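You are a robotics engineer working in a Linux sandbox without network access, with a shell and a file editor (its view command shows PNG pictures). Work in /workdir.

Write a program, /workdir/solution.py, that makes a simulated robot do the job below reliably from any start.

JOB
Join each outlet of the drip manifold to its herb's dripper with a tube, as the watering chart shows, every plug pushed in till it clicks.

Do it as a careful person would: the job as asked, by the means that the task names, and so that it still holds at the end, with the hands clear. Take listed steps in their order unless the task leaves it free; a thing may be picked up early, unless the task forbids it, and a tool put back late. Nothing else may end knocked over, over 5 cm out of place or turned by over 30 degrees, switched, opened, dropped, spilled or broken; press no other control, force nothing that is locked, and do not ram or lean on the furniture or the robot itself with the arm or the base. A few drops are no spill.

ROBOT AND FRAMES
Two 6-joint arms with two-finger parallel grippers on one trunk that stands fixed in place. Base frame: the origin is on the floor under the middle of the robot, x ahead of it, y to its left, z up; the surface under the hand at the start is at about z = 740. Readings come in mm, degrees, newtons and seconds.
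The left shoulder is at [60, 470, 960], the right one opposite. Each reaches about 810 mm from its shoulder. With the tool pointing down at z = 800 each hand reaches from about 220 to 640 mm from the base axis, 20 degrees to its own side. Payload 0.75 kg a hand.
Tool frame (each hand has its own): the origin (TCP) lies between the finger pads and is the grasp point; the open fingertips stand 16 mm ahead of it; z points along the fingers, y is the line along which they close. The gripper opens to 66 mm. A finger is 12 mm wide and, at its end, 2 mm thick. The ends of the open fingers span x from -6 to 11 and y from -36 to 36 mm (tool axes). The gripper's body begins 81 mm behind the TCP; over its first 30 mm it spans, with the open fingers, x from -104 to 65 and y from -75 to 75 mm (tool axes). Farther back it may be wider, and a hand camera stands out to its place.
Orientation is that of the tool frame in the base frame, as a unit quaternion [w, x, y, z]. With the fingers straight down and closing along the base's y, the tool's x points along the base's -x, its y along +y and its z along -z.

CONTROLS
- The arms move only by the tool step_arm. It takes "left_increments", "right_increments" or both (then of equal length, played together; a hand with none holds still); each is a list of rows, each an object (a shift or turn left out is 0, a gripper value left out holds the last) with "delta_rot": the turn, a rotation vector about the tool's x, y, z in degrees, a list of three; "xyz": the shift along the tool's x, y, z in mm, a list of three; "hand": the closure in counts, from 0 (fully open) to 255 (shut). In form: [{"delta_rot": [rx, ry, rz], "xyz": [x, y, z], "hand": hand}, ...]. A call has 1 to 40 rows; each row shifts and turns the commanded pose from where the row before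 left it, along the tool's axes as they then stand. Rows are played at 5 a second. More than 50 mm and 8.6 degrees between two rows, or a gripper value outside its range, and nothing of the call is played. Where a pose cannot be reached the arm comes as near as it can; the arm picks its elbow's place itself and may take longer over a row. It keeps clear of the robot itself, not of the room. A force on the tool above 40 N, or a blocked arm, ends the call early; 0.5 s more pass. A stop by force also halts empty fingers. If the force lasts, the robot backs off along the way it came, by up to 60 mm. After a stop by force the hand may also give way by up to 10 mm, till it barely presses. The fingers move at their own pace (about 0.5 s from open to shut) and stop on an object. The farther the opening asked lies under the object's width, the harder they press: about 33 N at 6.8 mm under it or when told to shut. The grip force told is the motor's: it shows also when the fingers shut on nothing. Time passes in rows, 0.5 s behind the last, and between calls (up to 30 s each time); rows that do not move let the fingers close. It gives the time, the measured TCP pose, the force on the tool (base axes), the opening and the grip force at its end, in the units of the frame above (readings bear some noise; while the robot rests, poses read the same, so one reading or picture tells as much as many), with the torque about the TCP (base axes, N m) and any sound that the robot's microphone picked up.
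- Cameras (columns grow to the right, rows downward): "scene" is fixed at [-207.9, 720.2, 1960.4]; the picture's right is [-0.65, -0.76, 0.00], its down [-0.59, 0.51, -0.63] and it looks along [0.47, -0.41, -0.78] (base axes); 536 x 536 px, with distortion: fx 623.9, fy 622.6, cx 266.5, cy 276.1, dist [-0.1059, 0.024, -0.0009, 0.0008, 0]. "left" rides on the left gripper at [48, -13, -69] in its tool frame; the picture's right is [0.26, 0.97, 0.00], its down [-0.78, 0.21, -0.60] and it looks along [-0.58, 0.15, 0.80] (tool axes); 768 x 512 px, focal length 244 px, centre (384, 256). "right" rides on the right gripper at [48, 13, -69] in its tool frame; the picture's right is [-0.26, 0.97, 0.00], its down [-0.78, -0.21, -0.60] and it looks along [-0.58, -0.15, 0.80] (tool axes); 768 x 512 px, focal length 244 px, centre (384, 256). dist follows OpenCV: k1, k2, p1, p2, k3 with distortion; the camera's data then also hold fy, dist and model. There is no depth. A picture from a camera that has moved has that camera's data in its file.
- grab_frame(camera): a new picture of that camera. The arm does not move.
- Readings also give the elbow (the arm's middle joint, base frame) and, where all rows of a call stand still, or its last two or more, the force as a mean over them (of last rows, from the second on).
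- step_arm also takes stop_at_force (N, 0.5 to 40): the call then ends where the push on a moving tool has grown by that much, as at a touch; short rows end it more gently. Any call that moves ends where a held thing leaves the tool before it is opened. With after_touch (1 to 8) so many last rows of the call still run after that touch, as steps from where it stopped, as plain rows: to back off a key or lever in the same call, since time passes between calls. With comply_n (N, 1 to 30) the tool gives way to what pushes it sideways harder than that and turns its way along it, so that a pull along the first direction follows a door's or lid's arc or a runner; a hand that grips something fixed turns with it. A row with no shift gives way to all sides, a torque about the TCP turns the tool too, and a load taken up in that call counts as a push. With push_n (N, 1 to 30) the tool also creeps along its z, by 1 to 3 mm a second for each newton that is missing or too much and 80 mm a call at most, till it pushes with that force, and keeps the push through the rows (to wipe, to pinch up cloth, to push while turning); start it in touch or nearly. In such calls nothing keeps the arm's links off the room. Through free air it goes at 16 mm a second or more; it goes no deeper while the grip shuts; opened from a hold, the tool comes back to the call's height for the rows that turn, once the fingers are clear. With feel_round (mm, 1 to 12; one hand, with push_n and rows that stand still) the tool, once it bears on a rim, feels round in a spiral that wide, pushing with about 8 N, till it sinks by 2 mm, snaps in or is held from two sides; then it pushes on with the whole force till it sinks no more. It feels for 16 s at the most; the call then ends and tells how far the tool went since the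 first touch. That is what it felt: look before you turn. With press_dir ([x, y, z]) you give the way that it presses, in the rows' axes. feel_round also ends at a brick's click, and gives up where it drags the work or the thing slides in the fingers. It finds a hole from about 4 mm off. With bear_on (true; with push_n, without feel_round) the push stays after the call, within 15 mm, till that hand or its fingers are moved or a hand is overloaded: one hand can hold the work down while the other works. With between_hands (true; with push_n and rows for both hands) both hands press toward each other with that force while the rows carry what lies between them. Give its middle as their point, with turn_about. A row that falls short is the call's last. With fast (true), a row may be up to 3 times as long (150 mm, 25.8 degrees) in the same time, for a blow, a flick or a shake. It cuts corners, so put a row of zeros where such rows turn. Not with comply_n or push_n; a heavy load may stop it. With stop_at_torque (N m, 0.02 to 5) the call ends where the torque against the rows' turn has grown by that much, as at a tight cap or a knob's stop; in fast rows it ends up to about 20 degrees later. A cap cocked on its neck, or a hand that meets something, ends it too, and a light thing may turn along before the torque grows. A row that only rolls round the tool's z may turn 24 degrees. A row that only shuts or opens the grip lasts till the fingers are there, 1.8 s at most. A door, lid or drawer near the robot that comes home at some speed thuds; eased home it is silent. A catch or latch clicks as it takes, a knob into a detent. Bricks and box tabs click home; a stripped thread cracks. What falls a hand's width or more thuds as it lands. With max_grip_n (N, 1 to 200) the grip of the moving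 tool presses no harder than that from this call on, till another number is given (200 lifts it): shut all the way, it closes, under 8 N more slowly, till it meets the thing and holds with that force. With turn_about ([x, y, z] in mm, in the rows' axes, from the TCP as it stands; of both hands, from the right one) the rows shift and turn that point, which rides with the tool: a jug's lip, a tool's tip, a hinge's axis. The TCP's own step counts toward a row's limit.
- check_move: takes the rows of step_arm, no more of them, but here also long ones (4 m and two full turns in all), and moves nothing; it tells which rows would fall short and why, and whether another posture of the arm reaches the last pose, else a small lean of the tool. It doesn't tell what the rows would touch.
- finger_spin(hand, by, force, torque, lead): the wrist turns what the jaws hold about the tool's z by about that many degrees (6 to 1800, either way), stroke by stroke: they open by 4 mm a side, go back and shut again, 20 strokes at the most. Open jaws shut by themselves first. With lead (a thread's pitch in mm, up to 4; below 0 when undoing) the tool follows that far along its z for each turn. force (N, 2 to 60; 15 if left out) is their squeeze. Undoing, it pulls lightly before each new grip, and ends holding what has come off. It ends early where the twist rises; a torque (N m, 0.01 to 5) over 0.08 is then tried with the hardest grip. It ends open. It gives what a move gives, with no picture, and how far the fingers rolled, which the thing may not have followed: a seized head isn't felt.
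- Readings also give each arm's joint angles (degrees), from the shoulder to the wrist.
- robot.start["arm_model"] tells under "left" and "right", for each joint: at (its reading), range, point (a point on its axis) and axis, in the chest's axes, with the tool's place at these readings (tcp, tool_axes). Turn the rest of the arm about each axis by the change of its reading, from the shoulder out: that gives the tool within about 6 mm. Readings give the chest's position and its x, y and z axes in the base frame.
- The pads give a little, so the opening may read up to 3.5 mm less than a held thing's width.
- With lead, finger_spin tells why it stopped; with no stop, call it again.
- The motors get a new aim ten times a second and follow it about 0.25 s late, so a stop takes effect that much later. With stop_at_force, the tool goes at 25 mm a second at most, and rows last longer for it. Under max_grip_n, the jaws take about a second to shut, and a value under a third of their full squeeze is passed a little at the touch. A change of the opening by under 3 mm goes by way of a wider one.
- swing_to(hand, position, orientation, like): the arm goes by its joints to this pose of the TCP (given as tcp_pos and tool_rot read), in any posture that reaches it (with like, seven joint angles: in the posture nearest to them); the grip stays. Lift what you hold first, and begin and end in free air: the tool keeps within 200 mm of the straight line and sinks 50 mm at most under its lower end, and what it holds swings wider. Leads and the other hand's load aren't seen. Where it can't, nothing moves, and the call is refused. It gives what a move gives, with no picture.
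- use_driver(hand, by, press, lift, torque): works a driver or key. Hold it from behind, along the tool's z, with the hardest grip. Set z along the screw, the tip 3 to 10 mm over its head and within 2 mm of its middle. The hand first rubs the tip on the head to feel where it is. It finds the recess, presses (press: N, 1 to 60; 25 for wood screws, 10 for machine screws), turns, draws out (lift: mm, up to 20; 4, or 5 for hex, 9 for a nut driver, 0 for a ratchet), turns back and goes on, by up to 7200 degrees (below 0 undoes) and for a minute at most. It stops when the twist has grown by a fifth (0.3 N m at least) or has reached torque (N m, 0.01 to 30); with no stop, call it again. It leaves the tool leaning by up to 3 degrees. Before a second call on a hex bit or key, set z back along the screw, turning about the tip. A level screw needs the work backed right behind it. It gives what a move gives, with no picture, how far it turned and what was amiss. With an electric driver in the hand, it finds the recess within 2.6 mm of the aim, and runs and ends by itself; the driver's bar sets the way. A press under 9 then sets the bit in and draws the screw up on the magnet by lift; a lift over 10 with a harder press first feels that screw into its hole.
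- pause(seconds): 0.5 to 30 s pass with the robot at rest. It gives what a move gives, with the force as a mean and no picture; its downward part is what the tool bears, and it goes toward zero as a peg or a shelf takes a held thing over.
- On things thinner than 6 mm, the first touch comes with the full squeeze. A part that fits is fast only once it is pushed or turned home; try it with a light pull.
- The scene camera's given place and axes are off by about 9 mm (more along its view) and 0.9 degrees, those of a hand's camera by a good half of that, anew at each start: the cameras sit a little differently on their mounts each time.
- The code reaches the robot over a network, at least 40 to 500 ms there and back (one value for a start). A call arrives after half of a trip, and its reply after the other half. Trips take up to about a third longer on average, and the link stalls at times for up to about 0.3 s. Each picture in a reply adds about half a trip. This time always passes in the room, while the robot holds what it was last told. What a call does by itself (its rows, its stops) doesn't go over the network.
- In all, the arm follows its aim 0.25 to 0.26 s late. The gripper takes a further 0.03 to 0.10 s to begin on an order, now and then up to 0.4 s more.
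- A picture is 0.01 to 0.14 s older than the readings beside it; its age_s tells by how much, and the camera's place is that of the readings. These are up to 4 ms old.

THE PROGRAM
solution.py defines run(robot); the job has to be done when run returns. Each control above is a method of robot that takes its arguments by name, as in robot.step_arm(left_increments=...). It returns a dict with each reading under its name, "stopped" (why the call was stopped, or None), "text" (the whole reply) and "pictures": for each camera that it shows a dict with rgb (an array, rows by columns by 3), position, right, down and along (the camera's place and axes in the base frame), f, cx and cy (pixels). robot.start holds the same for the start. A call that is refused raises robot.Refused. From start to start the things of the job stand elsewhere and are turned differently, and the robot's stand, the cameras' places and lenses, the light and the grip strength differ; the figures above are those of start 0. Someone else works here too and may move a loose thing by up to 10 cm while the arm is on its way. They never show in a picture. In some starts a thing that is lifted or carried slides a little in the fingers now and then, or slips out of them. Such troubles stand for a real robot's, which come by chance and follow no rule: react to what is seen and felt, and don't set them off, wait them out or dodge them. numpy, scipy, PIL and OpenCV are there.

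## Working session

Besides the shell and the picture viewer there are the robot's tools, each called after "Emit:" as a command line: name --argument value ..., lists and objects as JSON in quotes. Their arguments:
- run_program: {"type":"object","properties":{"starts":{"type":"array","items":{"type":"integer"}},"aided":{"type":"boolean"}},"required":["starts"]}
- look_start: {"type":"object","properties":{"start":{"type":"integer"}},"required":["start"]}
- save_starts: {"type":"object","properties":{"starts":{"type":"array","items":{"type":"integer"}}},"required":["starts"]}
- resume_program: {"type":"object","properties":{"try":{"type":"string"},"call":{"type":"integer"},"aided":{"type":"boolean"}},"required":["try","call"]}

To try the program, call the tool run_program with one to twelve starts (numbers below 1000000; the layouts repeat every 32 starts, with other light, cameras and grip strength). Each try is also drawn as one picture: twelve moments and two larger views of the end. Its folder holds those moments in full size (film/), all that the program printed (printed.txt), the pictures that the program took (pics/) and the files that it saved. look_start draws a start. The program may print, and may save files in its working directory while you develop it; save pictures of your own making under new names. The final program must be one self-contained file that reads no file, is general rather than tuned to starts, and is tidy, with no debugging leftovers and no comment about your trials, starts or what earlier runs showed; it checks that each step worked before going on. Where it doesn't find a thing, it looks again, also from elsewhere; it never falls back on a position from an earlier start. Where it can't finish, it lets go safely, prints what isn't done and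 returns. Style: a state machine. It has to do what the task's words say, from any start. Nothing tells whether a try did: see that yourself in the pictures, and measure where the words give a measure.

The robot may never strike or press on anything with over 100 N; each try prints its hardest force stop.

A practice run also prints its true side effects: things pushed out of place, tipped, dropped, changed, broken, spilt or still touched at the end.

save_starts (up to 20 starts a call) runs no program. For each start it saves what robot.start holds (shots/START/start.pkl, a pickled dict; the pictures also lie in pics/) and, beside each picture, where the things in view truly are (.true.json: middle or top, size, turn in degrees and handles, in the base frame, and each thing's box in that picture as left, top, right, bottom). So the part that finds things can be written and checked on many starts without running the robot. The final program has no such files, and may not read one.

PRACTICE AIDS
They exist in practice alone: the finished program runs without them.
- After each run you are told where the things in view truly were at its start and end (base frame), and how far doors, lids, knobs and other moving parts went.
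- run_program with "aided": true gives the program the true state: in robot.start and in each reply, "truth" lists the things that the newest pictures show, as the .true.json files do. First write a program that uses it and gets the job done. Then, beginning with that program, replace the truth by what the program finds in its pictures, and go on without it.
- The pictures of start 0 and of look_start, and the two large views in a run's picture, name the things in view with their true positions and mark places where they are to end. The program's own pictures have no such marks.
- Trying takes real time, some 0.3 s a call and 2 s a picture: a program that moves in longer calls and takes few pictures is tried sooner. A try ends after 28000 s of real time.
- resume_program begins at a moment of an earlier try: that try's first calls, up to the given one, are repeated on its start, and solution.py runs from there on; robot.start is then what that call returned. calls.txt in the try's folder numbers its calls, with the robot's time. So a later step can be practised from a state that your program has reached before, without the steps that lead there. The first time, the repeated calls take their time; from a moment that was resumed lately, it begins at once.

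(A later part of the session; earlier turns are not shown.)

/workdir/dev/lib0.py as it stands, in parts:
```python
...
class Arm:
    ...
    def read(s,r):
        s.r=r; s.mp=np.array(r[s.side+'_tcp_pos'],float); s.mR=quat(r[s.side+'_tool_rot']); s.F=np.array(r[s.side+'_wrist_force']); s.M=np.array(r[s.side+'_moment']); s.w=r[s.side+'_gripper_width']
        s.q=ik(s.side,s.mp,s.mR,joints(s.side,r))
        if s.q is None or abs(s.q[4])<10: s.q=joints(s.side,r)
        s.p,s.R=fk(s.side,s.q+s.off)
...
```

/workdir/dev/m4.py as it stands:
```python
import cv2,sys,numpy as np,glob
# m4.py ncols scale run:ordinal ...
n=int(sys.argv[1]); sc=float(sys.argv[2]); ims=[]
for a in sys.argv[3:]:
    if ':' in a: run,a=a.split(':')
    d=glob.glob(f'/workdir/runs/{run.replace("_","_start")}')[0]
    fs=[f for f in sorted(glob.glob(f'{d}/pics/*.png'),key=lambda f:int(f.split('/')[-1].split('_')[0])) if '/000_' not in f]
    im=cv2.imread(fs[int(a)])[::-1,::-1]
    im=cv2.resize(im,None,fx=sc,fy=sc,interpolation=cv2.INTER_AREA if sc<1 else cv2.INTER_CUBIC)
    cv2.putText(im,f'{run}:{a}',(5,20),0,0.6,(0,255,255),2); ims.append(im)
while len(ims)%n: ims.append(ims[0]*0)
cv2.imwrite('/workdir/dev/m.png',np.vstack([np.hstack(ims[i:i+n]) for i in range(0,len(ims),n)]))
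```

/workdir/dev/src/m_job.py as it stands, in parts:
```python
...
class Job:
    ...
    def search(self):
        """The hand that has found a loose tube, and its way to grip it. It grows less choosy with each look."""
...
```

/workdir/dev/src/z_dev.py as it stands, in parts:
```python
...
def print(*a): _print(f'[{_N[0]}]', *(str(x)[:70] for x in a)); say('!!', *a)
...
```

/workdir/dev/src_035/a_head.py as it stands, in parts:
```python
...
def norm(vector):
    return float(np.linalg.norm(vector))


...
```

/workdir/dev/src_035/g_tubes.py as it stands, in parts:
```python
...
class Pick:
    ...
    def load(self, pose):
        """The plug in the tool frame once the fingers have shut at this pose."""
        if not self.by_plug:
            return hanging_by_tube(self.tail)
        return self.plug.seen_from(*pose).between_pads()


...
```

View /workdir/dev/m.png

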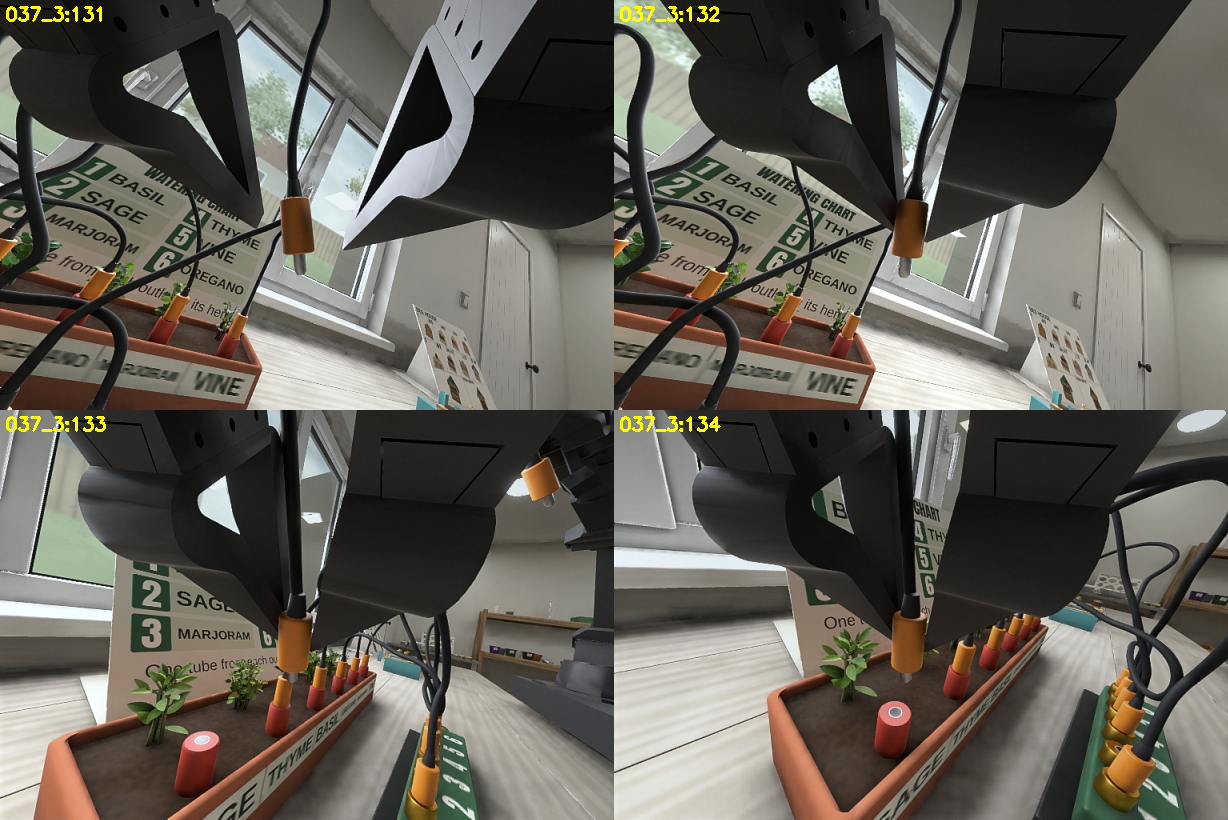

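```bash
cd /workdir; cat > dev/t31.py <<'E'
import re,glob,sys,numpy as np,collections
R=collections.defaultdict(list)
for run in sys.argv[1:]:
  for f in sorted(glob.glob(f'/workdir/runs/{run}_*/out.txt')):
    t=open(f).read(); s=f.split('/')[3][9:]
    for m in re.finditer(r'MEET (\(.*?\)) (\d)\n== TAKE call (\d+).*?\n(.*?)\n== (\w+)',t,re.S):
        if s=='3' and run=='037' and int(m[3])>560: continue
        body=m[4]; err=re.search(r'!! TAKE: (.*)',body)
        P=re.findall(r'PIC \d+ (\w+) (.*)',body)
        pl=[min((eval(x) for x in re.findall(r'\(.*?\)',p[1])),key=lambda c:c[2],default=None) for p in P]
        pl=[p for p in pl if p]
        mv=max((np.linalg.norm(np.subtract(p[:3],pl[2][:3])) for p in pl[2:-1]),default=0) if len(pl)>3 else 0
        g=re.findall(r'plug_in_hand \[(.*?)\] pitch (\d+)',body)
        R[m[1]].append((s,m[3],P[0][0][0] if P else '',pl[0] if pl else None,round(mv),g[-1][1] if g else '',err[1][:40] if err else ''))
for k,v in R.items():
    print(k,len(v),'fails',sum(bool(x[6]) for x in v),'moved>8',sum(x[4]>8 for x in v))
    A=np.array([x[3][:3] for x in v if x[3]]); print('   plug',A.mean(0).round(),A.std(0).round(),A.min(0),A.max(0))
    print('   pitches',sorted(int(x[5]) for x in v if x[5]))
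    for x in v:
        if x[6] or x[4]>8: print('    ',x)
E
python dev/t31.py 036 037; for f in runs/037_*/out.txt; do grep -A1 "== CARRY" $f | grep " l[0-9]* .* r[0-9]* " | python -c "
import sys,re,numpy as np
o=[]
for l in sys.stdin:
    F=[np.array(x.split(),float) for x in re.findall(r'F=\[(.*?)\]',l)]; P=[np.array(x.split(),float) for x in re.findall(r'[lr]\d+ \[(.*?)\]',l)]
    o.append(f'{np.linalg.norm(F[0]):.0f}/{np.linalg.norm(F[1]):.0f}')
print(' '.join(o))"; done
```

```text
(60, -20, 80, 35) 50 fails 4 moved>8 1
   plug [333. -15. 943.] [22. 27. 38.] [ 284 -106  900] [ 399   54 1159]
   pitches [56, 58, 60, 61, 61, 62, 62, 62, 62, 63, 64, 64, 65, 65, 65, 65, 65, 66, 66, 66, 66, 67, 67, 67, 67, 67, 67, 68, 68, 68, 69, 69, 69, 69, 70, 70, 70, 71, 71, 71, 71, 71, 72, 73, 76, 76, 79]
     ('0', '42', 'r', (369, -4, 925, 26), 40, '', 'the hanging plug is not seen')
     ('1', '453', 'l', (328, -8, 1017, 19), 1, '79', 'the plug sits badly between the fingers')
     ('14', '327', 'l', (330, -12, 943, 13), 0, '', 'two tubes hang from the hand')
     ('6', '350', 'l', (341, -21, 945, 17), 1, '69', 'the fingers have not shut on the plug')
(75, 0, 118, 85) 53 fails 3 moved>8 2
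   plug [327. -11. 959.] [26. 27. 59.] [ 277 -100  870] [ 382   61 1179]
   pitches [59, 61, 62, 62, 62, 63, 64, 64, 64, 64, 65, 65, 65, 65, 65, 65, 65, 65, 66, 66, 66, 66, 66, 66, 66, 67, 67, 67, 67, 67, 67, 67, 68, 68, 68, 68, 68, 68, 68, 69, 69, 69, 69, 70, 71, 71, 71, 72, 72, 72]
     ('11', '186', 'l', (277, -25, 981, 27), 137, '', 'the hanging plug is not seen')
     ('23', '149', 'r', (311, 61, 1179, 96), 1, '', 'the hanging plug is not seen')
     ('3', '558', 'l', (329, -39, 870, 31), 0, '', 'a move was stopped: stopped in row 11 (l')
     ('4', '243', 'l', (309, -99, 1144, 52), 202, '71', '')
(60, -20, 118, 85) 1 fails 1 moved>8 0
   plug [ 307.   61. 1181.] [0. 0. 0.] [ 307   61 1181] [ 307   61 1181]
   pitches []
     ('23', '171', 'r', (307, 61, 1181, 105), 0, '', 'the hanging plug is not seen')
(90, 15, 80, 40) 1 fails 1 moved>8 0
   plug [ 310.   61. 1178.] [0. 0. 0.] [ 310   61 1178] [ 310   61 1178]
   pitches []
     ('23', '187', 'r', (310, 61, 1178, 90), 0, '', 'no hanging plug is found')
6/2 9/2 9/1 1/10 1/10 2/10
7/2 11/2 9/2 3/10 2/9 2/9
7/6 8/2 10/2 11/3 4/9 2/6 2/9
8/1 9/2 11/2 1/11 1/11 5/9 2/11
9/2 9/2 2/2 3/9 2/10 2/9
8/2 9/2 9/2 8/1 8/2 2/10 1/11 2/11
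7/1 8/6 7/7 8/8 7/2 8/5 7/7 7/3 9/4 9/2 2/8 3/11 17/29 16/26 4/7 3/7 21/27 4/8 2/10
7/2 8/5 10/3 1/10 3/6 3/8
7/2 10/2 9/2 2/8 1/2 3/3
7/2 10/2 9/1 9/2 4/8 1/10 2/11
6/1 8/2 10/2 2/10 2/10 5/10 2/2
10/2 9/2 10/1 5/9 2/9 2/9
```

```bash
cd /workdir; cat > dev/t32.py <<'E'
import re,glob,sys,numpy as np
np.set_printoptions(precision=1,suppress=True,linewidth=200)
D=[]
for run in sys.argv[1:]:
  for f in sorted(glob.glob(f'/workdir/runs/{run}_*/out.txt')):
    for m in re.finditer(r'FEEL (\w) (\w) (\S+) calls (\d) before \[(.*?)\] after \[(.*?)\] \[(.*?)\] (\d+)',open(f).read()):
        b,a,g=(np.array(m[k].split(),float) for k in (5,6,7)); p=int(m[8]); ax=np.array([np.sin(np.radians(p)),0,np.cos(np.radians(p))])
        D.append((m[3]=='snap',*b,*a,*g,p,(g-[2.5,0,5.5])@ax,m[2]=='o'))
D=np.array(D,float)
for name,c,edges in (('gx',7,(0,4,5.5,7,8.4,12)),('gz',9,(-2,4,6,8,11,14,20)),('pitch',10,(30,55,60,65,70,74,80)),('along',11,(-3,2,3.5,5,6.5,8,14)),('bz',3,(-5,-2.5,-1.5,-.7,5))):
    print(name)
    for lo,hi in zip(edges,edges[1:]):
        d=D[(D[:,c]>=lo)&(D[:,c]<hi)]
        if len(d): print(f'  {lo}..{hi} n={len(d)} fail={int((1-d[:,0]).sum())} after',d[d[:,0]>0][:,4:7].mean(0),d[d[:,0]>0][:,4:7].std(0))
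E
python dev/t32.py 036 037; n=$(grep -n "^104 " runs/037_start3/out.txt | cut -d: -f1); grep -h "calibrate\|adjust" runs/037_start3/out.txt runs/037_start4/out.txt | cut -c1-150;  sed -n "$((n-62)),$((n))p" runs/037_start3/out.txt | cut -c1-130 | grep -v "BEAR.* -1"
```

```text
gx
  0..4 n=3 fail=1 after [ 1.5  0.9 -9.2] [2.2 0.3 0.7]
  4..5.5 n=23 fail=0 after [ 2.2  0.  -9.9] [1.2 0.6 1.2]
  5.5..7 n=49 fail=2 after [  1.7   0.3 -10. ] [1.1 0.8 0.9]
  7..8.4 n=58 fail=0 after [  1.9   0.1 -10.2] [1.4 0.8 0.9]
  8.4..12 n=33 fail=6 after [  1.9  -0.  -10.7] [1.1 0.7 1.1]
gz
  -2..4 n=13 fail=2 after [ 1.6 -0.  -9.7] [1.  0.7 0.9]
  4..6 n=15 fail=0 after [  2.2   0.1 -10.3] [1.  1.1 1.1]
  6..8 n=47 fail=5 after [  2.2   0.1 -10.5] [1.6 0.8 1.2]
  8..11 n=58 fail=2 after [  1.4   0.1 -10. ] [1.  0.7 0.8]
  11..14 n=8 fail=0 after [  1.8   0.3 -10.1] [1.2 0.4 1.2]
  14..20 n=26 fail=0 after [  2.3   0.2 -10.2] [1.1 0.5 0.7]
pitch
  30..55 n=7 fail=1 after [  2.    0.5 -10.3] [0.8 0.3 0.9]
  55..60 n=6 fail=1 after [  1.2   0.1 -10. ] [0.9 0.5 0.5]
  60..65 n=35 fail=1 after [  2.5   0.1 -10.2] [1.2 0.8 0.9]
  65..70 n=67 fail=1 after [  1.9   0.2 -10.2] [1.2 0.7 1.1]
  70..74 n=39 fail=4 after [  1.5  -0.1 -10.4] [1.2 0.7 1. ]
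  74..80 n=13 fail=1 after [ 1.8 -0.  -9.8] [1.8 1.  1.2]
along
  -3..2 n=1 fail=1 after [nan nan nan] [nan nan nan]
  2..3.5 n=26 fail=1 after [ 2.3  0.1 -9.7] [1.3 0.7 1.2]
  3.5..5 n=50 fail=3 after [  1.8   0.1 -10.1] [1.1 0.9 1.1]
  5..6.5 n=44 fail=2 after [  1.6   0.1 -10.3] [1.5 0.7 0.9]
  6.5..8 n=25 fail=1 after [  1.8   0.3 -10.3] [0.9 0.6 1. ]
  8..14 n=21 fail=1 after [  2.3   0.  -10.6] [1.2 0.5 0.7]
bz
  -5..-2.5 n=18 fail=0 after [  1.8   0.3 -11.2] [1.3 0.7 0.9]
  -2.5..-1.5 n=71 fail=2 after [  1.7   0.  -10.3] [1.2 0.7 0.9]
  -1.5..-0.7 n=55 fail=3 after [ 2.2  0.2 -9.9] [1.2 0.7 1. ]
  -0.7..5 n=23 fail=4 after [ 1.8 -0.1 -9.4] [1.5 0.9 0.6]
    adjust n=30 med=0.25 p80=0.43
    adjust n=67 med=0.35 p80=0.53
    adjust n=67 med=0.36 p80=0.55
    adjust n=75 med=0.29 p80=0.56
    adjust n=75 med=0.30 p80=0.55
    adjust n=75 med=0.30 p80=0.56
    calibrate_joints [-0.6  0.   0.   0.9 -1.2  0.7] [-1.6 -0.1 -0.2  3.6  1.1 -3. ] [419.8  85.9] -94 [540.7  91.8] -89
    adjust n=18 med=0.19 p80=0.28
    adjust n=51 med=0.46 p80=0.76
    adjust n=54 med=0.44 p80=0.63
    adjust n=65 med=0.49 p80=0.78
    adjust n=65 med=0.48 p80=0.78
    adjust n=65 med=0.48 p80=0.78
    calibrate_joints [ 0.7 -0.2 -0.1 -2.4  2.1  5.7] [-0.3  0.1  0.1  0.4  2.3 -2. ] [426.7  97.3] -90 [521.3 114.4] -88
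67 t=83 r2 [523  64 844] F=[ 4  3 -2] w=12.9
68 t=85 r6 [522  64 840] F=[-3 -3  4] w=12.9
69 t=92 r8 [522  70 832] F=[2 2 1] w=12.9 the right tool went since the first touch: [1.2, 5.0, -8.5] stopped in row 8 (right hand
    FEEL r d ---- calls 1 before [ 0.2  2.4 -1.6] after [  6.5   3.5 -10.1] [ 6.9 -0.3  7.5] 70 az 61
70 t=93 r1 [522  70 832] F=[ 2  2 -1] w=12.9
71 t=95 r6 [522  71 843] F=[ 4  5 -4] w=12.9
72 t=95 r1 [521  71 852] F=[ 3  5 -4] w=12.9
!! INSERT: the plug has not clicked
== RECOVER call 72 outlet 5 real 192
73 t=97
== CARRY call 73 outlet 5 real 194
74 t=99 l7 [ 405   53 1092] F=[-4  6 -4] w=12.9 r7 [477 -29 926] F=[ 4  3 -4] w=12.9
== INSERT call 74 outlet 5 real 199
75 PIC 26 right (402, 50, 1077, 43) (485, -34, 921, 2)
    plug_in_hand [ 7.  -0.3  7.3] pitch 70 q=0.75 exp [ 6.9 -0.3  7.5] pitch 70 q=0.00
76 t=102 r9 [523  51 874] F=[-5 -5  1] w=12.9
77 PIC 27 right (402, 50, 1078, 43) (531, 45, 867, 1)
    plug_in_hand [ 6.4 -0.2  7.2] pitch 60 q=0.75 exp [ 7.  -0.3  7.3] pitch 70 q=0.75
    socket_top [542.6  55.9 819. ] moved [ 1.5  0.1 -0. ]
78 t=104 r5 [532  62 857] F=[-3 -3  3] w=12.9
79 t=104 r2 [528  66 854] F=[1 0 1] w=12.9
80 t=106 r2 [527  63 844] F=[-2 -2  1] w=12.9
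81 t=107 r4 [529  64 847] F=[ 2  4 -3] w=12.9
82 t=108 r1 [527  63 845] F=[ 2  3 -3] w=12.9
83 t=108 r1 [527  64 846] F=[ 3  3 -3] w=12.9
84 t=109 r1 [527  64 846] F=[ 3  4 -3] w=12.9
85 t=110 r1 [527  64 846] F=[ 4  4 -4] w=12.9
86 t=111 r1 [526  64 846] F=[ 3  3 -4] w=12.9
!! INSERT: the plug does not come to rest over its socket
== RECOVER call 86 outlet 5 real 227
87 t=112
== CARRY call 87 outlet 5 real 231
88 t=114 l4 [ 415  123 1092] F=[ 5 -4  2] w=12.9 r4 [490  46 923] F=[ 5  5 -2] w=12.9
== INSERT call 88 outlet 5 real 233
89 PIC 28 right (413, 120, 1077, 42) (498, 40, 916, 2)
    plug_in_hand [ 6.2 -0.3  7.2] pitch 58 q=0.81 exp [ 6.4 -0.2  7.2] pitch 60 q=0.75
90 t=115 r5 [521  55 877] F=[-5 -5  2] w=12.9
91 PIC 29 right (412, 121, 1077, 42) (529, 49, 870, 2)
    plug_in_hand [ 6.1 -0.4  7.3] pitch 57 q=0.81 exp [ 6.2 -0.3  7.2] pitch 58 q=0.81
    socket_top [542.   55.  819.5] moved [ 0.9 -0.8  0.5]
92 t=117 r4 [530  65 858] F=[-5 -4  2] w=12.9
93 t=118 r2 [532  66 855] F=[0 0 3] w=12.9
94 t=119 r1 [529  66 850] F=[ 0 -1  2] w=12.9
95 t=120 r1 [530  65 848] F=[ 0 -1  2] w=12.9
96 t=121 r3 [531  65 845] F=[-1  0  2] w=12.9
97 t=133 r8 [532  68 837] F=[-3 -3  1] w=12.5 the right tool went since the first touch: [1.8, 3.0, -7.0] stopped in row 8 (right 
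    FEEL r d ---- calls 1 before [ 3.4 -0.7 -1.4] after [ 8.9 -1.4 -8.8] [ 6.1 -0.4  7.3] 57 az 60
98 t=134 r1 [533  68 837] F=[-2 -2  1] w=12.5
99 t=136 r6 [532  68 838] F=[ 0 -1 -4] w=12.5
100 t=140 r14 [537  68 852] F=[ 3  2 -2] w=12.5
101 t=140 r1 [535  68 859] F=[ 4  3 -4] w=12.5
!! INSERT: the plug has not clicked
== RECOVER call 101 outlet 5 real 294
102 t=142
== CARRY call 102 outlet 5 real 296
103 t=144 l4 [ 453   95 1086] F=[-5  4 -4] w=12.9 r4 [534  19 920] F=[ 7  3 -2] w=12.5
== INSERT call 103 outlet 5 real 300
104 PIC 30 right (450, 93, 1071, 44) (541, 12, 916, 21)/workdir/dev/t32.py:14: RuntimeWarning: Mean of empty slice.
  if len(d): print(f'  {lo}..{hi} n={len(d)} fail={int((1-d[:,0]).sum())} after',d[d[:,0]>0][:,4:7].mean(0),d[d[:,0]>0][:,4:7].std(0))
numpy/_core/_methods.py:136: RuntimeWarning: invalid value encountered in divide
  ret = um.true_divide(
numpy/_core/_methods.py:222: RuntimeWarning: Degrees of freedom <= 0 for slice
  ret = _var(a, axis=axis, dtype=dtype, out=out, ddof=ddof,
numpy/_core/_methods.py:180: RuntimeWarning: invalid value encountered in divide
  arrmean = um.true_divide(arrmean, div, out=arrmean,
numpy/_core/_methods.py:211: RuntimeWarning: invalid value encountered in divide
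  ret = um.true_divide(
```

```bash
cd /workdir; sed -n 40,80p dev/off.py; cat dev/src/c_picture.py | sed -n 1,110p
```

```text
    O=outlet_row(); Dr=dripper_row(); O.middle,O.azimuth,Dr.middle,Dr.azimuth=r
    return A,P,O,Dr
GOOD=(0,2,3,4,5,6,7,10,11)
class Run:
    """pictures of a dev run, with the calibration of its end"""
    def __init__(s,name):
        s.dir=glob.glob(f'/workdir/runs/{name}')[0]; s.log,s.states=pickle.load(open(s.dir+'/log.pkl','rb'))
        s.files=[f for f in sorted(glob.glob(s.dir+'/pics/*.png'),key=lambda f:int(f.split('/')[-1].split('_')[0])) if '/000_' not in f]
        s.files=s.files[len(s.files)-len(s.log):]
        s.job=Job(Fake(pickle.load(open('/workdir/shots/0/start.pkl','rb')))); s.at(10**6)
    def at(s,call):
        d=s.states[max(k for k in s.states if k<=call)][1]; j=s.job
        for k,v in d['job'].items():
            if isinstance(v,tuple) and v and isinstance(v[0],str): v=Plug(**v[1]) if v[0]=='Plug' else State[v[1]]
            if k in ('links','chart_stand','split','outlet','hanging','setbacks','repeats','checks','abandoned','failed_picks'): setattr(j,k,v)
        for a in (j.left,j.right): a.__dict__.update({k:Plug(**v[1]) if isinstance(v,tuple) and isinstance(v[0],str) else v for k,v in d['arms'][a.side].items()})
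        for r,v in zip((j.outlets,j.drippers),d['rows']): r.middle,r.azimuth,r.taken=v
        return j
    def pic(s,i):
        d=s.log[i]; a=getattr(s.job,d['side']); a.joints,a.opening=d['joints'],d['opening']
        p=Picture(a,dict(rgb=cv2.imread(s.files[i])[...,::-1],f=d['focal'],cx=d['centre'][0],cy=d['centre'][1]))
        p.call=d['call']; p.truth=[t for t in d['truth'] or [] if t['name']=='tube plug']; return p
def draw(p,plug,sc=4,h=55):
    o=body_outline(plug,p); c=np.round(o.mean(0)).astype(int); c=np.clip(c,h,p.size-h)
    im=cv2.resize(p.rgb[c[1]-h:c[1]+h,c[0]-h:c[0]+h],None,fx=sc,fy=sc,interpolation=cv2.INTER_CUBIC)
    for q in (o-c+h+.5)*sc-.5: cv2.circle(im,tuple(np.round(q).astype(int).tolist()),1,(0,255,255),-1)
    return im[::-1,::-1]

# ---------------------------------------------------------------------------------- pictures

TABLE_SHADE = (1.0, 0.95, 0.895)


def camera_axes(camera):
    left, _, right = np.linalg.svd(np.array([camera["right"], camera["down"], camera["along"]]).T)
    return left @ right


def sample(image, pixels):
    """Bilinear samples of the image at an array of (column, row) pairs."""
    flat = np.asarray(pixels, np.float32).reshape(-1, 2)
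    padded = np.zeros((-(-len(flat) // 512) * 512, 2), np.float32)
    padded[:len(flat)] = flat
    values = cv2.remap(image, padded.reshape(-1, 512, 2), None, cv2.INTER_LINEAR,
                       borderMode=cv2.BORDER_REPLICATE)
    return values.reshape(len(padded), -1)[:len(flat)].reshape(pixels.shape[:-1] + image.shape[2:])


def ramp(value, low, high):
    return np.clip((value - low) / (high - low), 0, 1)


def balanced(rgb, gains):
    """The colours with these gains applied; what was overexposed stays so."""
    return np.minimum(rgb * np.maximum(gains, ramp(rgb, 0, 252)), 255)


def finger_outline(half_opening, side):
    """Tool-frame corners of a finger's end, each followed by a point up its edge."""
    return np.array([[7.7, 0, FINGER_TIP], [13.0, 11.3, -10], [-2.6, 0, FINGER_TIP],
                     [-10.7, 1.9, -10]]) * [1, side, 1] + [0, side * half_opening, 0]


class Picture:
    """A hand camera's picture, with the joint readings at which it was taken."""

    def __init__(self, arm, camera):
        self.arm, self.joints, self.opening = arm, arm.joints.copy(), arm.opening
        self.rgb = balanced(np.asarray(camera["rgb"], np.float32), arm.colour_gains)
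        self.focal, self.centre = float(camera["f"]), np.array([camera["cx"], camera["cy"]], float)
        self.size = np.array(self.rgb.shape[1::-1])
        self.place()

    def place(self):
        """Works out the camera's pose from the arm's present calibration."""
        self.tool_position, self.tool_axes = self.arm.true_pose(self.joints)
        self.position = self.tool_position + self.tool_axes @ self.arm.mount[0]
        self.axes = self.tool_axes @ self.arm.mount[1]

    def pixels(self, in_camera):
        return in_camera[..., :2] / np.maximum(in_camera[..., 2:], 1) * self.focal + self.centre

    def project(self, points):
        return self.pixels((points - self.position) @ self.axes)

    def ray(self, pixels):
        flat = (np.asarray(pixels, float) - self.centre) / self.focal
        return unit(np.concatenate([flat, np.ones(flat.shape[:-1] + (1,))], -1) @ self.axes.T)

    def at_height(self, pixels, height):
        ray = self.ray(pixels)
        return self.position + ray * (height - self.position[2]) / np.minimum(ray[..., 2:], -1e-3)

    def finger_mask(self, sides=(1, -1)):
        """Where the hand's own fingers are in the picture."""
        mask = np.zeros(self.rgb.shape[:2], np.uint8)
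        for side in sides:
            tip, outer, far_tip, inner = finger_outline(self.opening / 2, side)
            corners = np.array([tip, far_tip, tip + 2.3 * (outer - tip),
                                far_tip + 3.2 * (inner - far_tip),
                                tip + [12, side * 45, -60], tip + [0, side * 45, -85]])
            hull = cv2.convexHull(self.project(self.tool_position + corners @ self.tool_axes.T)
                                  .astype(np.float32))
            cv2.fillConvexPoly(mask, np.round(hull).astype(np.int32), 1)
        return mask

    def shows(self, pixels, sides=(1, -1), margin=2):
        inside = ((pixels > margin) & (pixels < self.size - 1 - margin)).all(-1)
        fingers = cv2.dilate(self.finger_mask(sides), np.ones((2 * margin + 1,) * 2, np.uint8))
        return inside & (sample(fingers.astype(np.float32), pixels) < 0.5)

    def flatten(self, origin, across, down, columns, rows):
        """The picture of a plane, sampled from origin in steps across and down; and its mask."""
        grid = (origin + np.arange(columns)[None, :, None] * np.asarray(across, float)
                + np.arange(rows)[:, None, None] * np.asarray(down, float))
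        pixels = self.project(grid)
        return sample(self.rgb, pixels), self.shows(pixels)


def calibrate_colours(arm, pictures):
    """Takes out the camera's colour cast, going by pictures that mostly show the table."""
    colours = np.vstack([picture.rgb[::4, ::4].reshape(-1, 3) for picture in pictures])
    lit = colours[((colours / arm.colour_gains).max(1) < 250)
                  & (colours.min(1) > 0.6 * np.percentile(colours.min(1), 75))]
    gains = (TABLE_SHADE / np.median(lit / lit[:, :1], 0)).astype(np.float32)
    arm.colour_gains = arm.colour_gains * gains
    for picture in pictures:
        picture.rgb = balanced(picture.rgb, gains)


def calibrate_mount(arm, pictures):
    """Finds the camera's place on the hand from the outline of the open finger ends.

    The fingers are the only part that is grey in all pictures; that gives their rough outline.
    In the first two pictures they stand dark against the table, which gives the fine one.
    """
    warmest = np.max([cv2.GaussianBlur(picture.rgb[..., 0] - picture.rgb[..., 2], (0, 0), 1)
```

```bash
cd /workdir; n=$(grep -n "^67 " runs/037_start3/out.txt | cut -d: -f1); sed -n "$((n-20)),$((n))p" runs/037_start3/out.txt | cut -c1-130
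```

```text
55 PIC 22 right (306, 62, 1170, 49) (338, -32, 941, 38)
    plugs_in_air [341.2 -30.1 943.2] [-59  16 -79] q=1.00; [341.2 -30.2 943.2] [-59  16 -79] q=0.97; [341.2 -30.2 943.2] [-59  16 
    merged [340.4 -31.9 942.9] [-57  18 -80] q=1.00
56 t=70 r1 [327 -32 937] F=[-3 -2  1] w=12.5
57 PIC 23 right (306, 62, 1170, 49) (339, -32, 941, 33)
    plug_in_hand [ 6.5 -0.2  7.5] pitch 69 q=0.83 exp [ 6.4 -0.   7.7] pitch 68 q=1.00
58 t=71 r3 [329 -89 942] F=[ 4  2 -2] w=12.5
== CARRY call 58 outlet 5 real 127
59 t=76 l22 [ 430  104 1071] F=[ 4 -5  2] w=12.9 r22 [507  20 896] F=[0 1 1] w=12.5
== INSERT call 59 outlet 5 real 144
60 PIC 24 right (427, 101, 1057, 42) (515, 13, 889, 9)
    plug_in_hand [ 6.6 -0.3  7.7] pitch 70 q=0.75 exp [ 6.5 -0.2  7.5] pitch 69 q=0.83
61 t=78 r4 [520  56 872] F=[-5 -6  2] w=12.9
62 PIC 25 right (427, 102, 1057, 42) (528, 49, 865, 9)
    plug_in_hand [ 6.9 -0.3  7.5] pitch 70 q=0.75 exp [ 6.6 -0.3  7.7] pitch 70 q=0.75
    socket_top [542.6  56.2 819.1] moved [1.5 0.3 0.1]
63 t=80 r8 [527  66 856] F=[1 0 2] w=12.9
64 t=81 r2 [524  63 848] F=[2 0 2] w=12.9
65 t=82 r1 [523  63 845] F=[-3 -5  3] w=12.9
66 t=82 r1 [523  65 844] F=[-2 -2  2] w=12.9
67 t=83 r2 [523  64 844] F=[ 4  3 -2] w=12.9
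```

```bash
cd /workdir; for s in 1 7 9 23; do grep -B4 "does not get to its" runs/037_start$s/out.txt | grep "plug_in_hand\|!!" | cut -c1-130; done; n=$(grep -n "^144 " runs/037_start23/out.txt | cut -d: -f1); sed -n "$((n-4)),$((n+82))p" runs/037_start23/out.txt | grep -v "plugs_in_air\|^[0-9]* t=[0-9]*$" | cut -c1-130
```

```text
    plug_in_hand [ 6.7  0.6 19.5] pitch 62 q=0.83 exp [ 7.1 -0.  16. ] pitch 54 q=0.64
!! INSERT: the plug does not get to its outlet as it sits in the left hand
    plug_in_hand [ 7.1 -0.6  5.9] pitch 80 q=0.53 exp [ 7.2 -0.3  3.9] pitch 62 q=0.64
!! INSERT: the plug does not get to its dripper as it sits in the right hand
    plug_in_hand [10.1 -0.1 13.6] pitch 81 q=0.67 exp [ 8.4  0.1 15.9] pitch 73 q=0.75
!! INSERT: the plug does not get to its outlet as it sits in the left hand
    plug_in_hand [7.3 0.7 7.3] pitch 79 q=0.75 exp [7.4 0.6 7. ] pitch 78 q=0.72
!! INSERT: the plug does not get to its outlet as it sits in the left hand
    plug_in_hand [ 6.7 -1.   7.6] pitch 77 q=0.75 exp [8.6 0.1 5.2] pitch 70 q=0.61
    plug_in_hand [ 6.4 -1.2  8.1] pitch 79 q=0.81 exp [ 6.7 -1.   7.6] pitch 77 q=0.75
!! INSERT: the plug does not get to its dripper as it sits in the right hand
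142 t=225 r14 [587 -17 841] F=[  2   2 -10] w=10.0
    BEAR r d -18 0.8 ---- before [ 6.3  0.7 -7.9] after [ 4.8  1.  -7.2] F [1.9, 2.5, -10.0] [ 9.  -0.1  3.3] 61 az 66
143 t=228 r15 [586 -18 842] F=[  4   2 -11] w=10.0
    BEAR r d -26 0.8 ---- before [ 4.8  1.  -7.2] after [ 4.4  1.1 -6.7] F [4.2, 1.6, -11.3] [ 9.  -0.1  3.3] 61 az 66
144 t=229 r1 [587 -18 842] F=[-1  0 -2] w=10.0
!! INSERT: the plug has not clicked
== RECOVER call 144 outlet 2 real 474
146 t=232 r1 [586 -17 842] F=[ 3  2 -1] w=27.0
147 t=236 r17 [ 338 -251 1033] F=[4 1 0] w=27.0
== PRESENT call 147 outlet 2 real 486
148 t=239 l10 [ 323  216 1198] F=[ 2 -2  3] w=12.8
149 t=241 l6 [ 308   59 1193] F=[-2  5 -3] w=12.6
MEET (75, 0, 118, 85) 1
== TAKE call 149 outlet 2 real 498
150 t=242 r1 [ 338 -252 1032] F=[3 3 1] w=66.0
151 t=246 r18 [ 382 -101  984] F=[-5 -2  0] w=66.0
152 PIC 43 right (311, 61, 1179, 96)
153 PIC 44 right (311, 61, 1179, 96)
155 PIC 45 right (311, 60, 1179, 96)
157 PIC 46 right (311, 60, 1179, 96)
159 PIC 47 right (311, 60, 1179, 96)
161 PIC 48 right (310, 60, 1179, 96)
162 t=256 r7 [354  53 961] F=[-6 -5 -1] w=66.0
163 PIC 49 right (310, 60, 1179, 96)
165 PIC 50 right (310, 60, 1179, 96)
!! TAKE: the hanging plug is not seen
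== RECOVER call 166 outlet 2 real 543
168 t=263 r1 [354  54 963] F=[-4 -4  0] w=66.0
169 t=268 r22 [ 340 -251 1032] F=[4 2 1] w=66.0
== PRESENT call 169 outlet 2 real 556
170 t=270 l6 [ 326  218 1200] F=[ 3 -3  2] w=12.6
171 t=272 l6 [ 306   58 1193] F=[-3  4 -5] w=12.6
MEET (60, -20, 118, 85) 2
== TAKE call 171 outlet 2 real 564
172 t=272 r1 [ 339 -252 1032] F=[3 2 1] w=66.0
173 t=277 r18 [399 -95 983] F=[-5 -3  0] w=66.0
174 PIC 51 right (307, 61, 1181, 105)
175 PIC 52 right (307, 61, 1181, 105)
177 PIC 53 right (307, 61, 1181, 105)
178 t=281 r7 [367  49 962] F=[-5 -5  0] w=66.0
179 PIC 54 right (307, 61, 1181, 105)
181 PIC 55 right (307, 61, 1181, 105)
!! TAKE: the hanging plug is not seen
== RECOVER call 182 outlet 2 real 591
184 t=287 r1 [368  50 962] F=[-2 -3  1] w=66.0
185 t=292 r21 [ 339 -252 1033] F=[3 2 1] w=66.0
== PRESENT call 185 outlet 2 real 599
186 t=294 l6 [ 326  218 1200] F=[ 3 -3  2] w=12.6
187 t=296 l7 [ 308   61 1195] F=[-3  4 -5] w=12.6
MEET (90, 15, 80, 40) 3
== TAKE call 187 outlet 2 real 608
188 t=297 r1 [ 337 -252 1032] F=[2 1 0] w=66.0
189 t=301 r15 [ 294 -116  983] F=[ 1 -1  2] w=66.0
190 PIC 56 right (310, 61, 1178, 90)
191 t=302 r2 [ 248 -106 1020] F=[3 3 0] w=66.0
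192 PIC 57 right (310, 61, 1178, 90)
193 t=304 r3 [ 336 -125 1033] F=[-4 -2 -1] w=66.0
194 PIC 58 right (310, 61, 1178, 90)
195 t=306 r4 [ 289 -142  941] F=[2 0 2] w=66.0
```

```bash
cd /workdir; n=$(grep -n "^195 " runs/037_start23/out.txt | cut -d: -f1); sed -n "$((n+1)),$((n+75))p" runs/037_start23/out.txt | grep -v "plugs_in_air\|^[0-9]* t=[0-9]*$\|plugs_on_table\|settle\|merged" | cut -c1-150; python - <<'E'
import pickle
L=pickle.load(open('/workdir/runs/037_start23/log.pkl','rb'))[0]
for i in (41,42,43,49,51,56,59,60,61,62):
    print(i,L[i]['call'],[(t['centre'],t['tilt']) for t in L[i]['truth'] if t['name']=='tube plug' and t['centre'][2]>752])
E
```

```text
196 PIC 59 right (310, 60, 1178, 90)
!! TAKE: no hanging plug is found
== RECOVER call 196 outlet 2 real 631
198 t=308 r1 [ 288 -143  939] F=[1 0 1] w=66.0
199 t=313 r18 [ 338 -252 1026] F=[-2 -2 -2] w=66.0
== LET_GO call 199 outlet 2 real 639
200 t=314 r1 [ 338 -252 1026] F=[-3 -3 -3] w=66.0
201 t=322 l37 [338 398 806] F=[2 1 1] w=12.6
202 t=323 l1 [337 397 805] F=[1 1 2] w=29.6
203 t=323 l1 [337 397 805] F=[1 1 2] w=29.6
204 t=326 l7 [ 336  344 1030] F=[ 1  1 -3] w=29.6
205 t=326 r1 [ 339 -250 1027] F=[-1 -2  0] w=66.0
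== FETCH call 205 outlet 2 real 663
206 t=327 l1 [ 336  344 1032] F=[ 0  1 -2] w=65.6
207 t=329 l3 [381 414 999] F=[-4  2 -2] w=65.6
208 PIC 60 left
    best_pick [319.8 392.7 747. ] [-99 -17   0] q=0.92 -> [323.7 393.3 747. ] tail 4.0 open 30.0 cost 0.3 z [-42.  -7. -91.]
209 t=331 l6 [371 393 840] F=[-4  1  1] w=65.6
210 PIC 61 left
    best_pick [321.3 394.7 747.1] [-98 -18   0] q=0.89 -> [325.2 395.4 747.1] tail 4.0 open 30.0 cost 0.6 z [-42.  -8. -91.]
211 t=333 l2 [349 392 785] F=[0 1 0] w=65.6
212 PIC 62 left
    best_pick [321.  395.3 746.7] [-98 -19  -3] q=0.94 -> [324.9 396.1 746.7] tail 4.0 open 30.0 cost 0.3 z [-42.  -8. -91.]
213 t=334 l1 [348 392 783] F=[1 1 1] w=29.6
214 t=335 l2 [341 393 770] F=[1 0 1] w=29.6
215 t=337 l5 [335 392 756] F=[ 3  3 12] w=29.2
216 t=338 l1 [335 392 756] F=[0 0 4] w=29.4
217 t=338 l1 [336 390 756] F=[ 2 -2  0] w=12.8
218 t=342 l16 [ 325  390 1171] F=[ 0  0 -3] w=12.6
219 PIC 63 left (319, 395, 1157, 47) (402, 438, 868, 16)
    plug_in_hand [ 8.1 -0.2 11.2] pitch 50 q=0.78 exp [ 7.4  0.  12.8] pitch 64 q=1.00
== PRESENT call 219 outlet 2 real 689
220 t=346 l12 [ 306   59 1188] F=[-4  5 -6] w=12.6
MEET (60, -20, 80, 35) 0
== TAKE call 220 outlet 2 real 695
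221 t=347 r1 [ 339 -249 1028] F=[ 0 -1  0] w=66.0
222 t=350 r15 [ 327 -106  989] F=[1 0 2] w=66.0
223 PIC 64 right (307, 63, 1172, 38) (342, -71, 900, 11)
224 PIC 65 right (307, 63, 1172, 38) (340, -66, 899, 10)
226 PIC 66 right (306, 63, 1172, 38) (336, -51, 896, 9)
228 PIC 67 right (306, 63, 1172, 38) (333, -45, 895, 10)
230 PIC 68 right (306, 62, 1172, 38) (333, -45, 895, 10)
231 t=357 r4 [ 323 -109  905] F=[1 0 2] w=66.0
232 PIC 69 right (306, 62, 1172, 38) (333, -45, 895, 10)
233 t=364 r32 [311 -63 904] F=[-2 -4  1] w=66.0
234 PIC 70 right (306, 62, 1172, 38) (333, -45, 895, 10)
235 t=366 r1 [311 -62 903] F=[-2 -3  0] w=44.0
236 t=367 r4 [332 -46 902] F=[-1 -4  1] w=44.0
237 PIC 71 right (306, 62, 1172, 38) (333, -44, 894, 10)
238 t=369 r1 [333 -46 902] F=[-2 -4  0] w=12.4
239 PIC 72 right (306, 62, 1172, 38) (333, -45, 895, 9)
    plug_in_hand [8.6 0.1 5.2] pitch 70 q=0.61 exp [ 6.6 -0.   7.5] pitch 68 q=1.00
240 t=370 r3 [ 333 -104  906] F=[ 1  4 -2] w=12.4
== CARRY call 240 outlet 2 real 749
241 t=378 l33 [ 483   23 1074] F=[ 6 -7  2] w=12.6 r33 [567 -66 895] F=[ 0 -1  2] w=12.4
== INSERT call 241 outlet 2 real 764
41 127 [([482.0, 23.0, 1057.0], 49), ([563.0, -69.0, 885.0], 12), ([576.0, 50.0, 830.0], 2), ([469.0, -5.0, 800.0], 3)]
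42 129 [([482.0, 23.0, 1057.0], 49), ([580.0, -29.0, 866.0], 11), ([576.0, 50.0, 830.0], 2), ([469.0, -5.0, 800.0], 3)]
43 152 [([311.0, 61.0, 1179.0], 96), ([324.0, -28.0, 837.0], 7), ([575.0, 50.0, 830.0], 3), ([469.0, -5.0, 800.0], 2)]
49 163 [([310.0, 60.0, 1179.0], 96), ([311.0, -18.0, 835.0], 10), ([575.0, 50.0, 830.0], 3), ([469.0, -5.0, 800.0], 2)]
51 174 [([307.0, 61.0, 1181.0], 105), ([321.0, -18.0, 832.0], 11), ([575.0, 50.0, 830.0], 3), ([469.0, -5.0, 800.0], 2)]
56 190 [([310.0, 61.0, 1178.0], 90), ([282.0, -32.0, 844.0], 10), ([575.0, 50.0, 830.0], 3), ([469.0, -5.0, 800.0], 2)]
59 196 [([310.0, 60.0, 1178.0], 90), ([283.0, -30.0, 844.0], 10), ([575.0, 50.0, 830.0], 3), ([469.0, -5.0, 800.0], 2)]
60 208 [([575.0, 50.0, 830.0], 3), ([469.0, -5.0, 800.0], 2)]
61 210 [([575.0, 50.0, 830.0], 3), ([469.0, -5.0, 800.0], 2)]
62 212 [([575.0, 50.0, 830.0], 3), ([469.0, -5.0, 800.0], 2)]
```

```bash
cd /workdir; grep -A1 "PIC 4[348] right" runs/037_start23/out.txt | cut -c1-250; grep -A1 "PIC 56 right" runs/037_start23/out.txt | cut -c1-250; grep -B7 "two tubes" runs/037_start14/out.txt | cut -c1-250; grep -A14 "two tubes" runs/037_start14/out.txt | cut -c1-120; cd dev; python m4.py 2 0.7 037_23:43 037_23:56 037_14:$(grep -B3 "two tubes" ../runs/037_start14/out.txt | grep -o "PIC [0-9]*" | tail -1 | cut -d' ' -f2) 037_11:$(grep -B3 "is not seen" ../runs/037_start11/out.txt | grep -o "PIC [0-9]*" | tail -1 | cut -d' ' -f2)
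```

```text
152 PIC 43 right (311, 61, 1179, 96)
    plugs_in_air [320.5 -22.1 833.5] [-13   5 -99] q=0.69; [320.5 -22.1 833.4] [-13   6 -99] q=0.69; [330.7 105.6 958.6] [-95 -12 -28] q=0.58 exp [327.1   1.2 945. ] [   0    0 -100] q=1.00
153 PIC 44 right (311, 61, 1179, 96)
    plugs_in_air  exp [330.7 105.6 958.6] [-95 -12 -28] q=0.58
--
161 PIC 48 right (310, 60, 1179, 96)
    plugs_in_air [320.  110.7 953.7] [-91 -27 -32] q=0.61; [319.4 111.2 953.3] [-92 -27 -28] q=0.61; [312.1 147.  950.8] [-89 -30 -35] q=0.69 exp [330.7 105.6 958.6] [-95 -12 -28] q=0.58
190 PIC 56 right (310, 61, 1178, 90)
    plugs_in_air [281.7 -27.3 841.3] [-18   0 -98] q=0.44; [281.7 -26.7 840.5] [-20  -4 -98] q=0.44 exp [310.  -1. 945.] [   0    0 -100] q=1.00
327 t=451 r7 [ 306  -64 1188] F=[-4 -5 -6] w=3.4
MEET (60, -20, 80, 35) 0
== TAKE call 327 outlet 3 real 948
328 t=452 l1 [ 336  351 1032] F=[1 0 0] w=65.5
329 t=456 l13 [ 322  104 1014] F=[-2  2  0] w=65.5
330 PIC 92 left (279, -105, 1157, 71) (330, -12, 943, 13)
    plugs_in_air [332.5 -10.8 945.1] [-19  -7 -98] q=0.83; [332.6 -11.  945. ] [-19  -7 -98] q=0.83; [ 348.1 -135.5  942.6] [ 47 -30 -83] q=0.72 exp [343.   -7.8 975. ] [   0    0 -100] q=1.00
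!! TAKE: two tubes hang from the hand
!! TAKE: two tubes hang from the hand
== LET_GO call 330 outlet 3 real 957
331 t=457 l1 [ 323  103 1014] F=[-4  2  0] w=65.5
332 t=461 l16 [ 339  349 1028] F=[-4  2 -2] w=65.5
333 t=467 r30 [ 336 -240  808] F=[1 0 1] w=3.4
334 t=468 r1 [ 335 -241  806] F=[-1 -2  1] w=30.6
335 t=469 l1 [ 340  349 1028] F=[-2  0 -1] w=65.5
336 t=470 r1 [ 334 -241  806] F=[ 0 -1  2] w=30.6
337 t=472 r7 [ 335 -249 1028] F=[ 0 -1 -2] w=30.6
== FETCH call 337 outlet 3 real 985
338 t=473 r1 [ 336 -250 1030] F=[1 1 0] w=65.9
339 t=474 r3 [ 346 -215 1019] F=[-3 -2 -2] w=65.9
340 PIC 93 right
    plugs_on_table [ 469.2 -398.9  746.9] [-100    8    0] q=0.92; [ 348.4 -328.4  747.1] [-58 -81   0] q=0.78; [ 470.2 
    best_pick [ 348.4 -328.4  747.1] [-58 -81   0] q=0.78 -> [ 377.4 -280.5  743. ] tail 56.0 open 24.0 cost 0.9 z [   0
```

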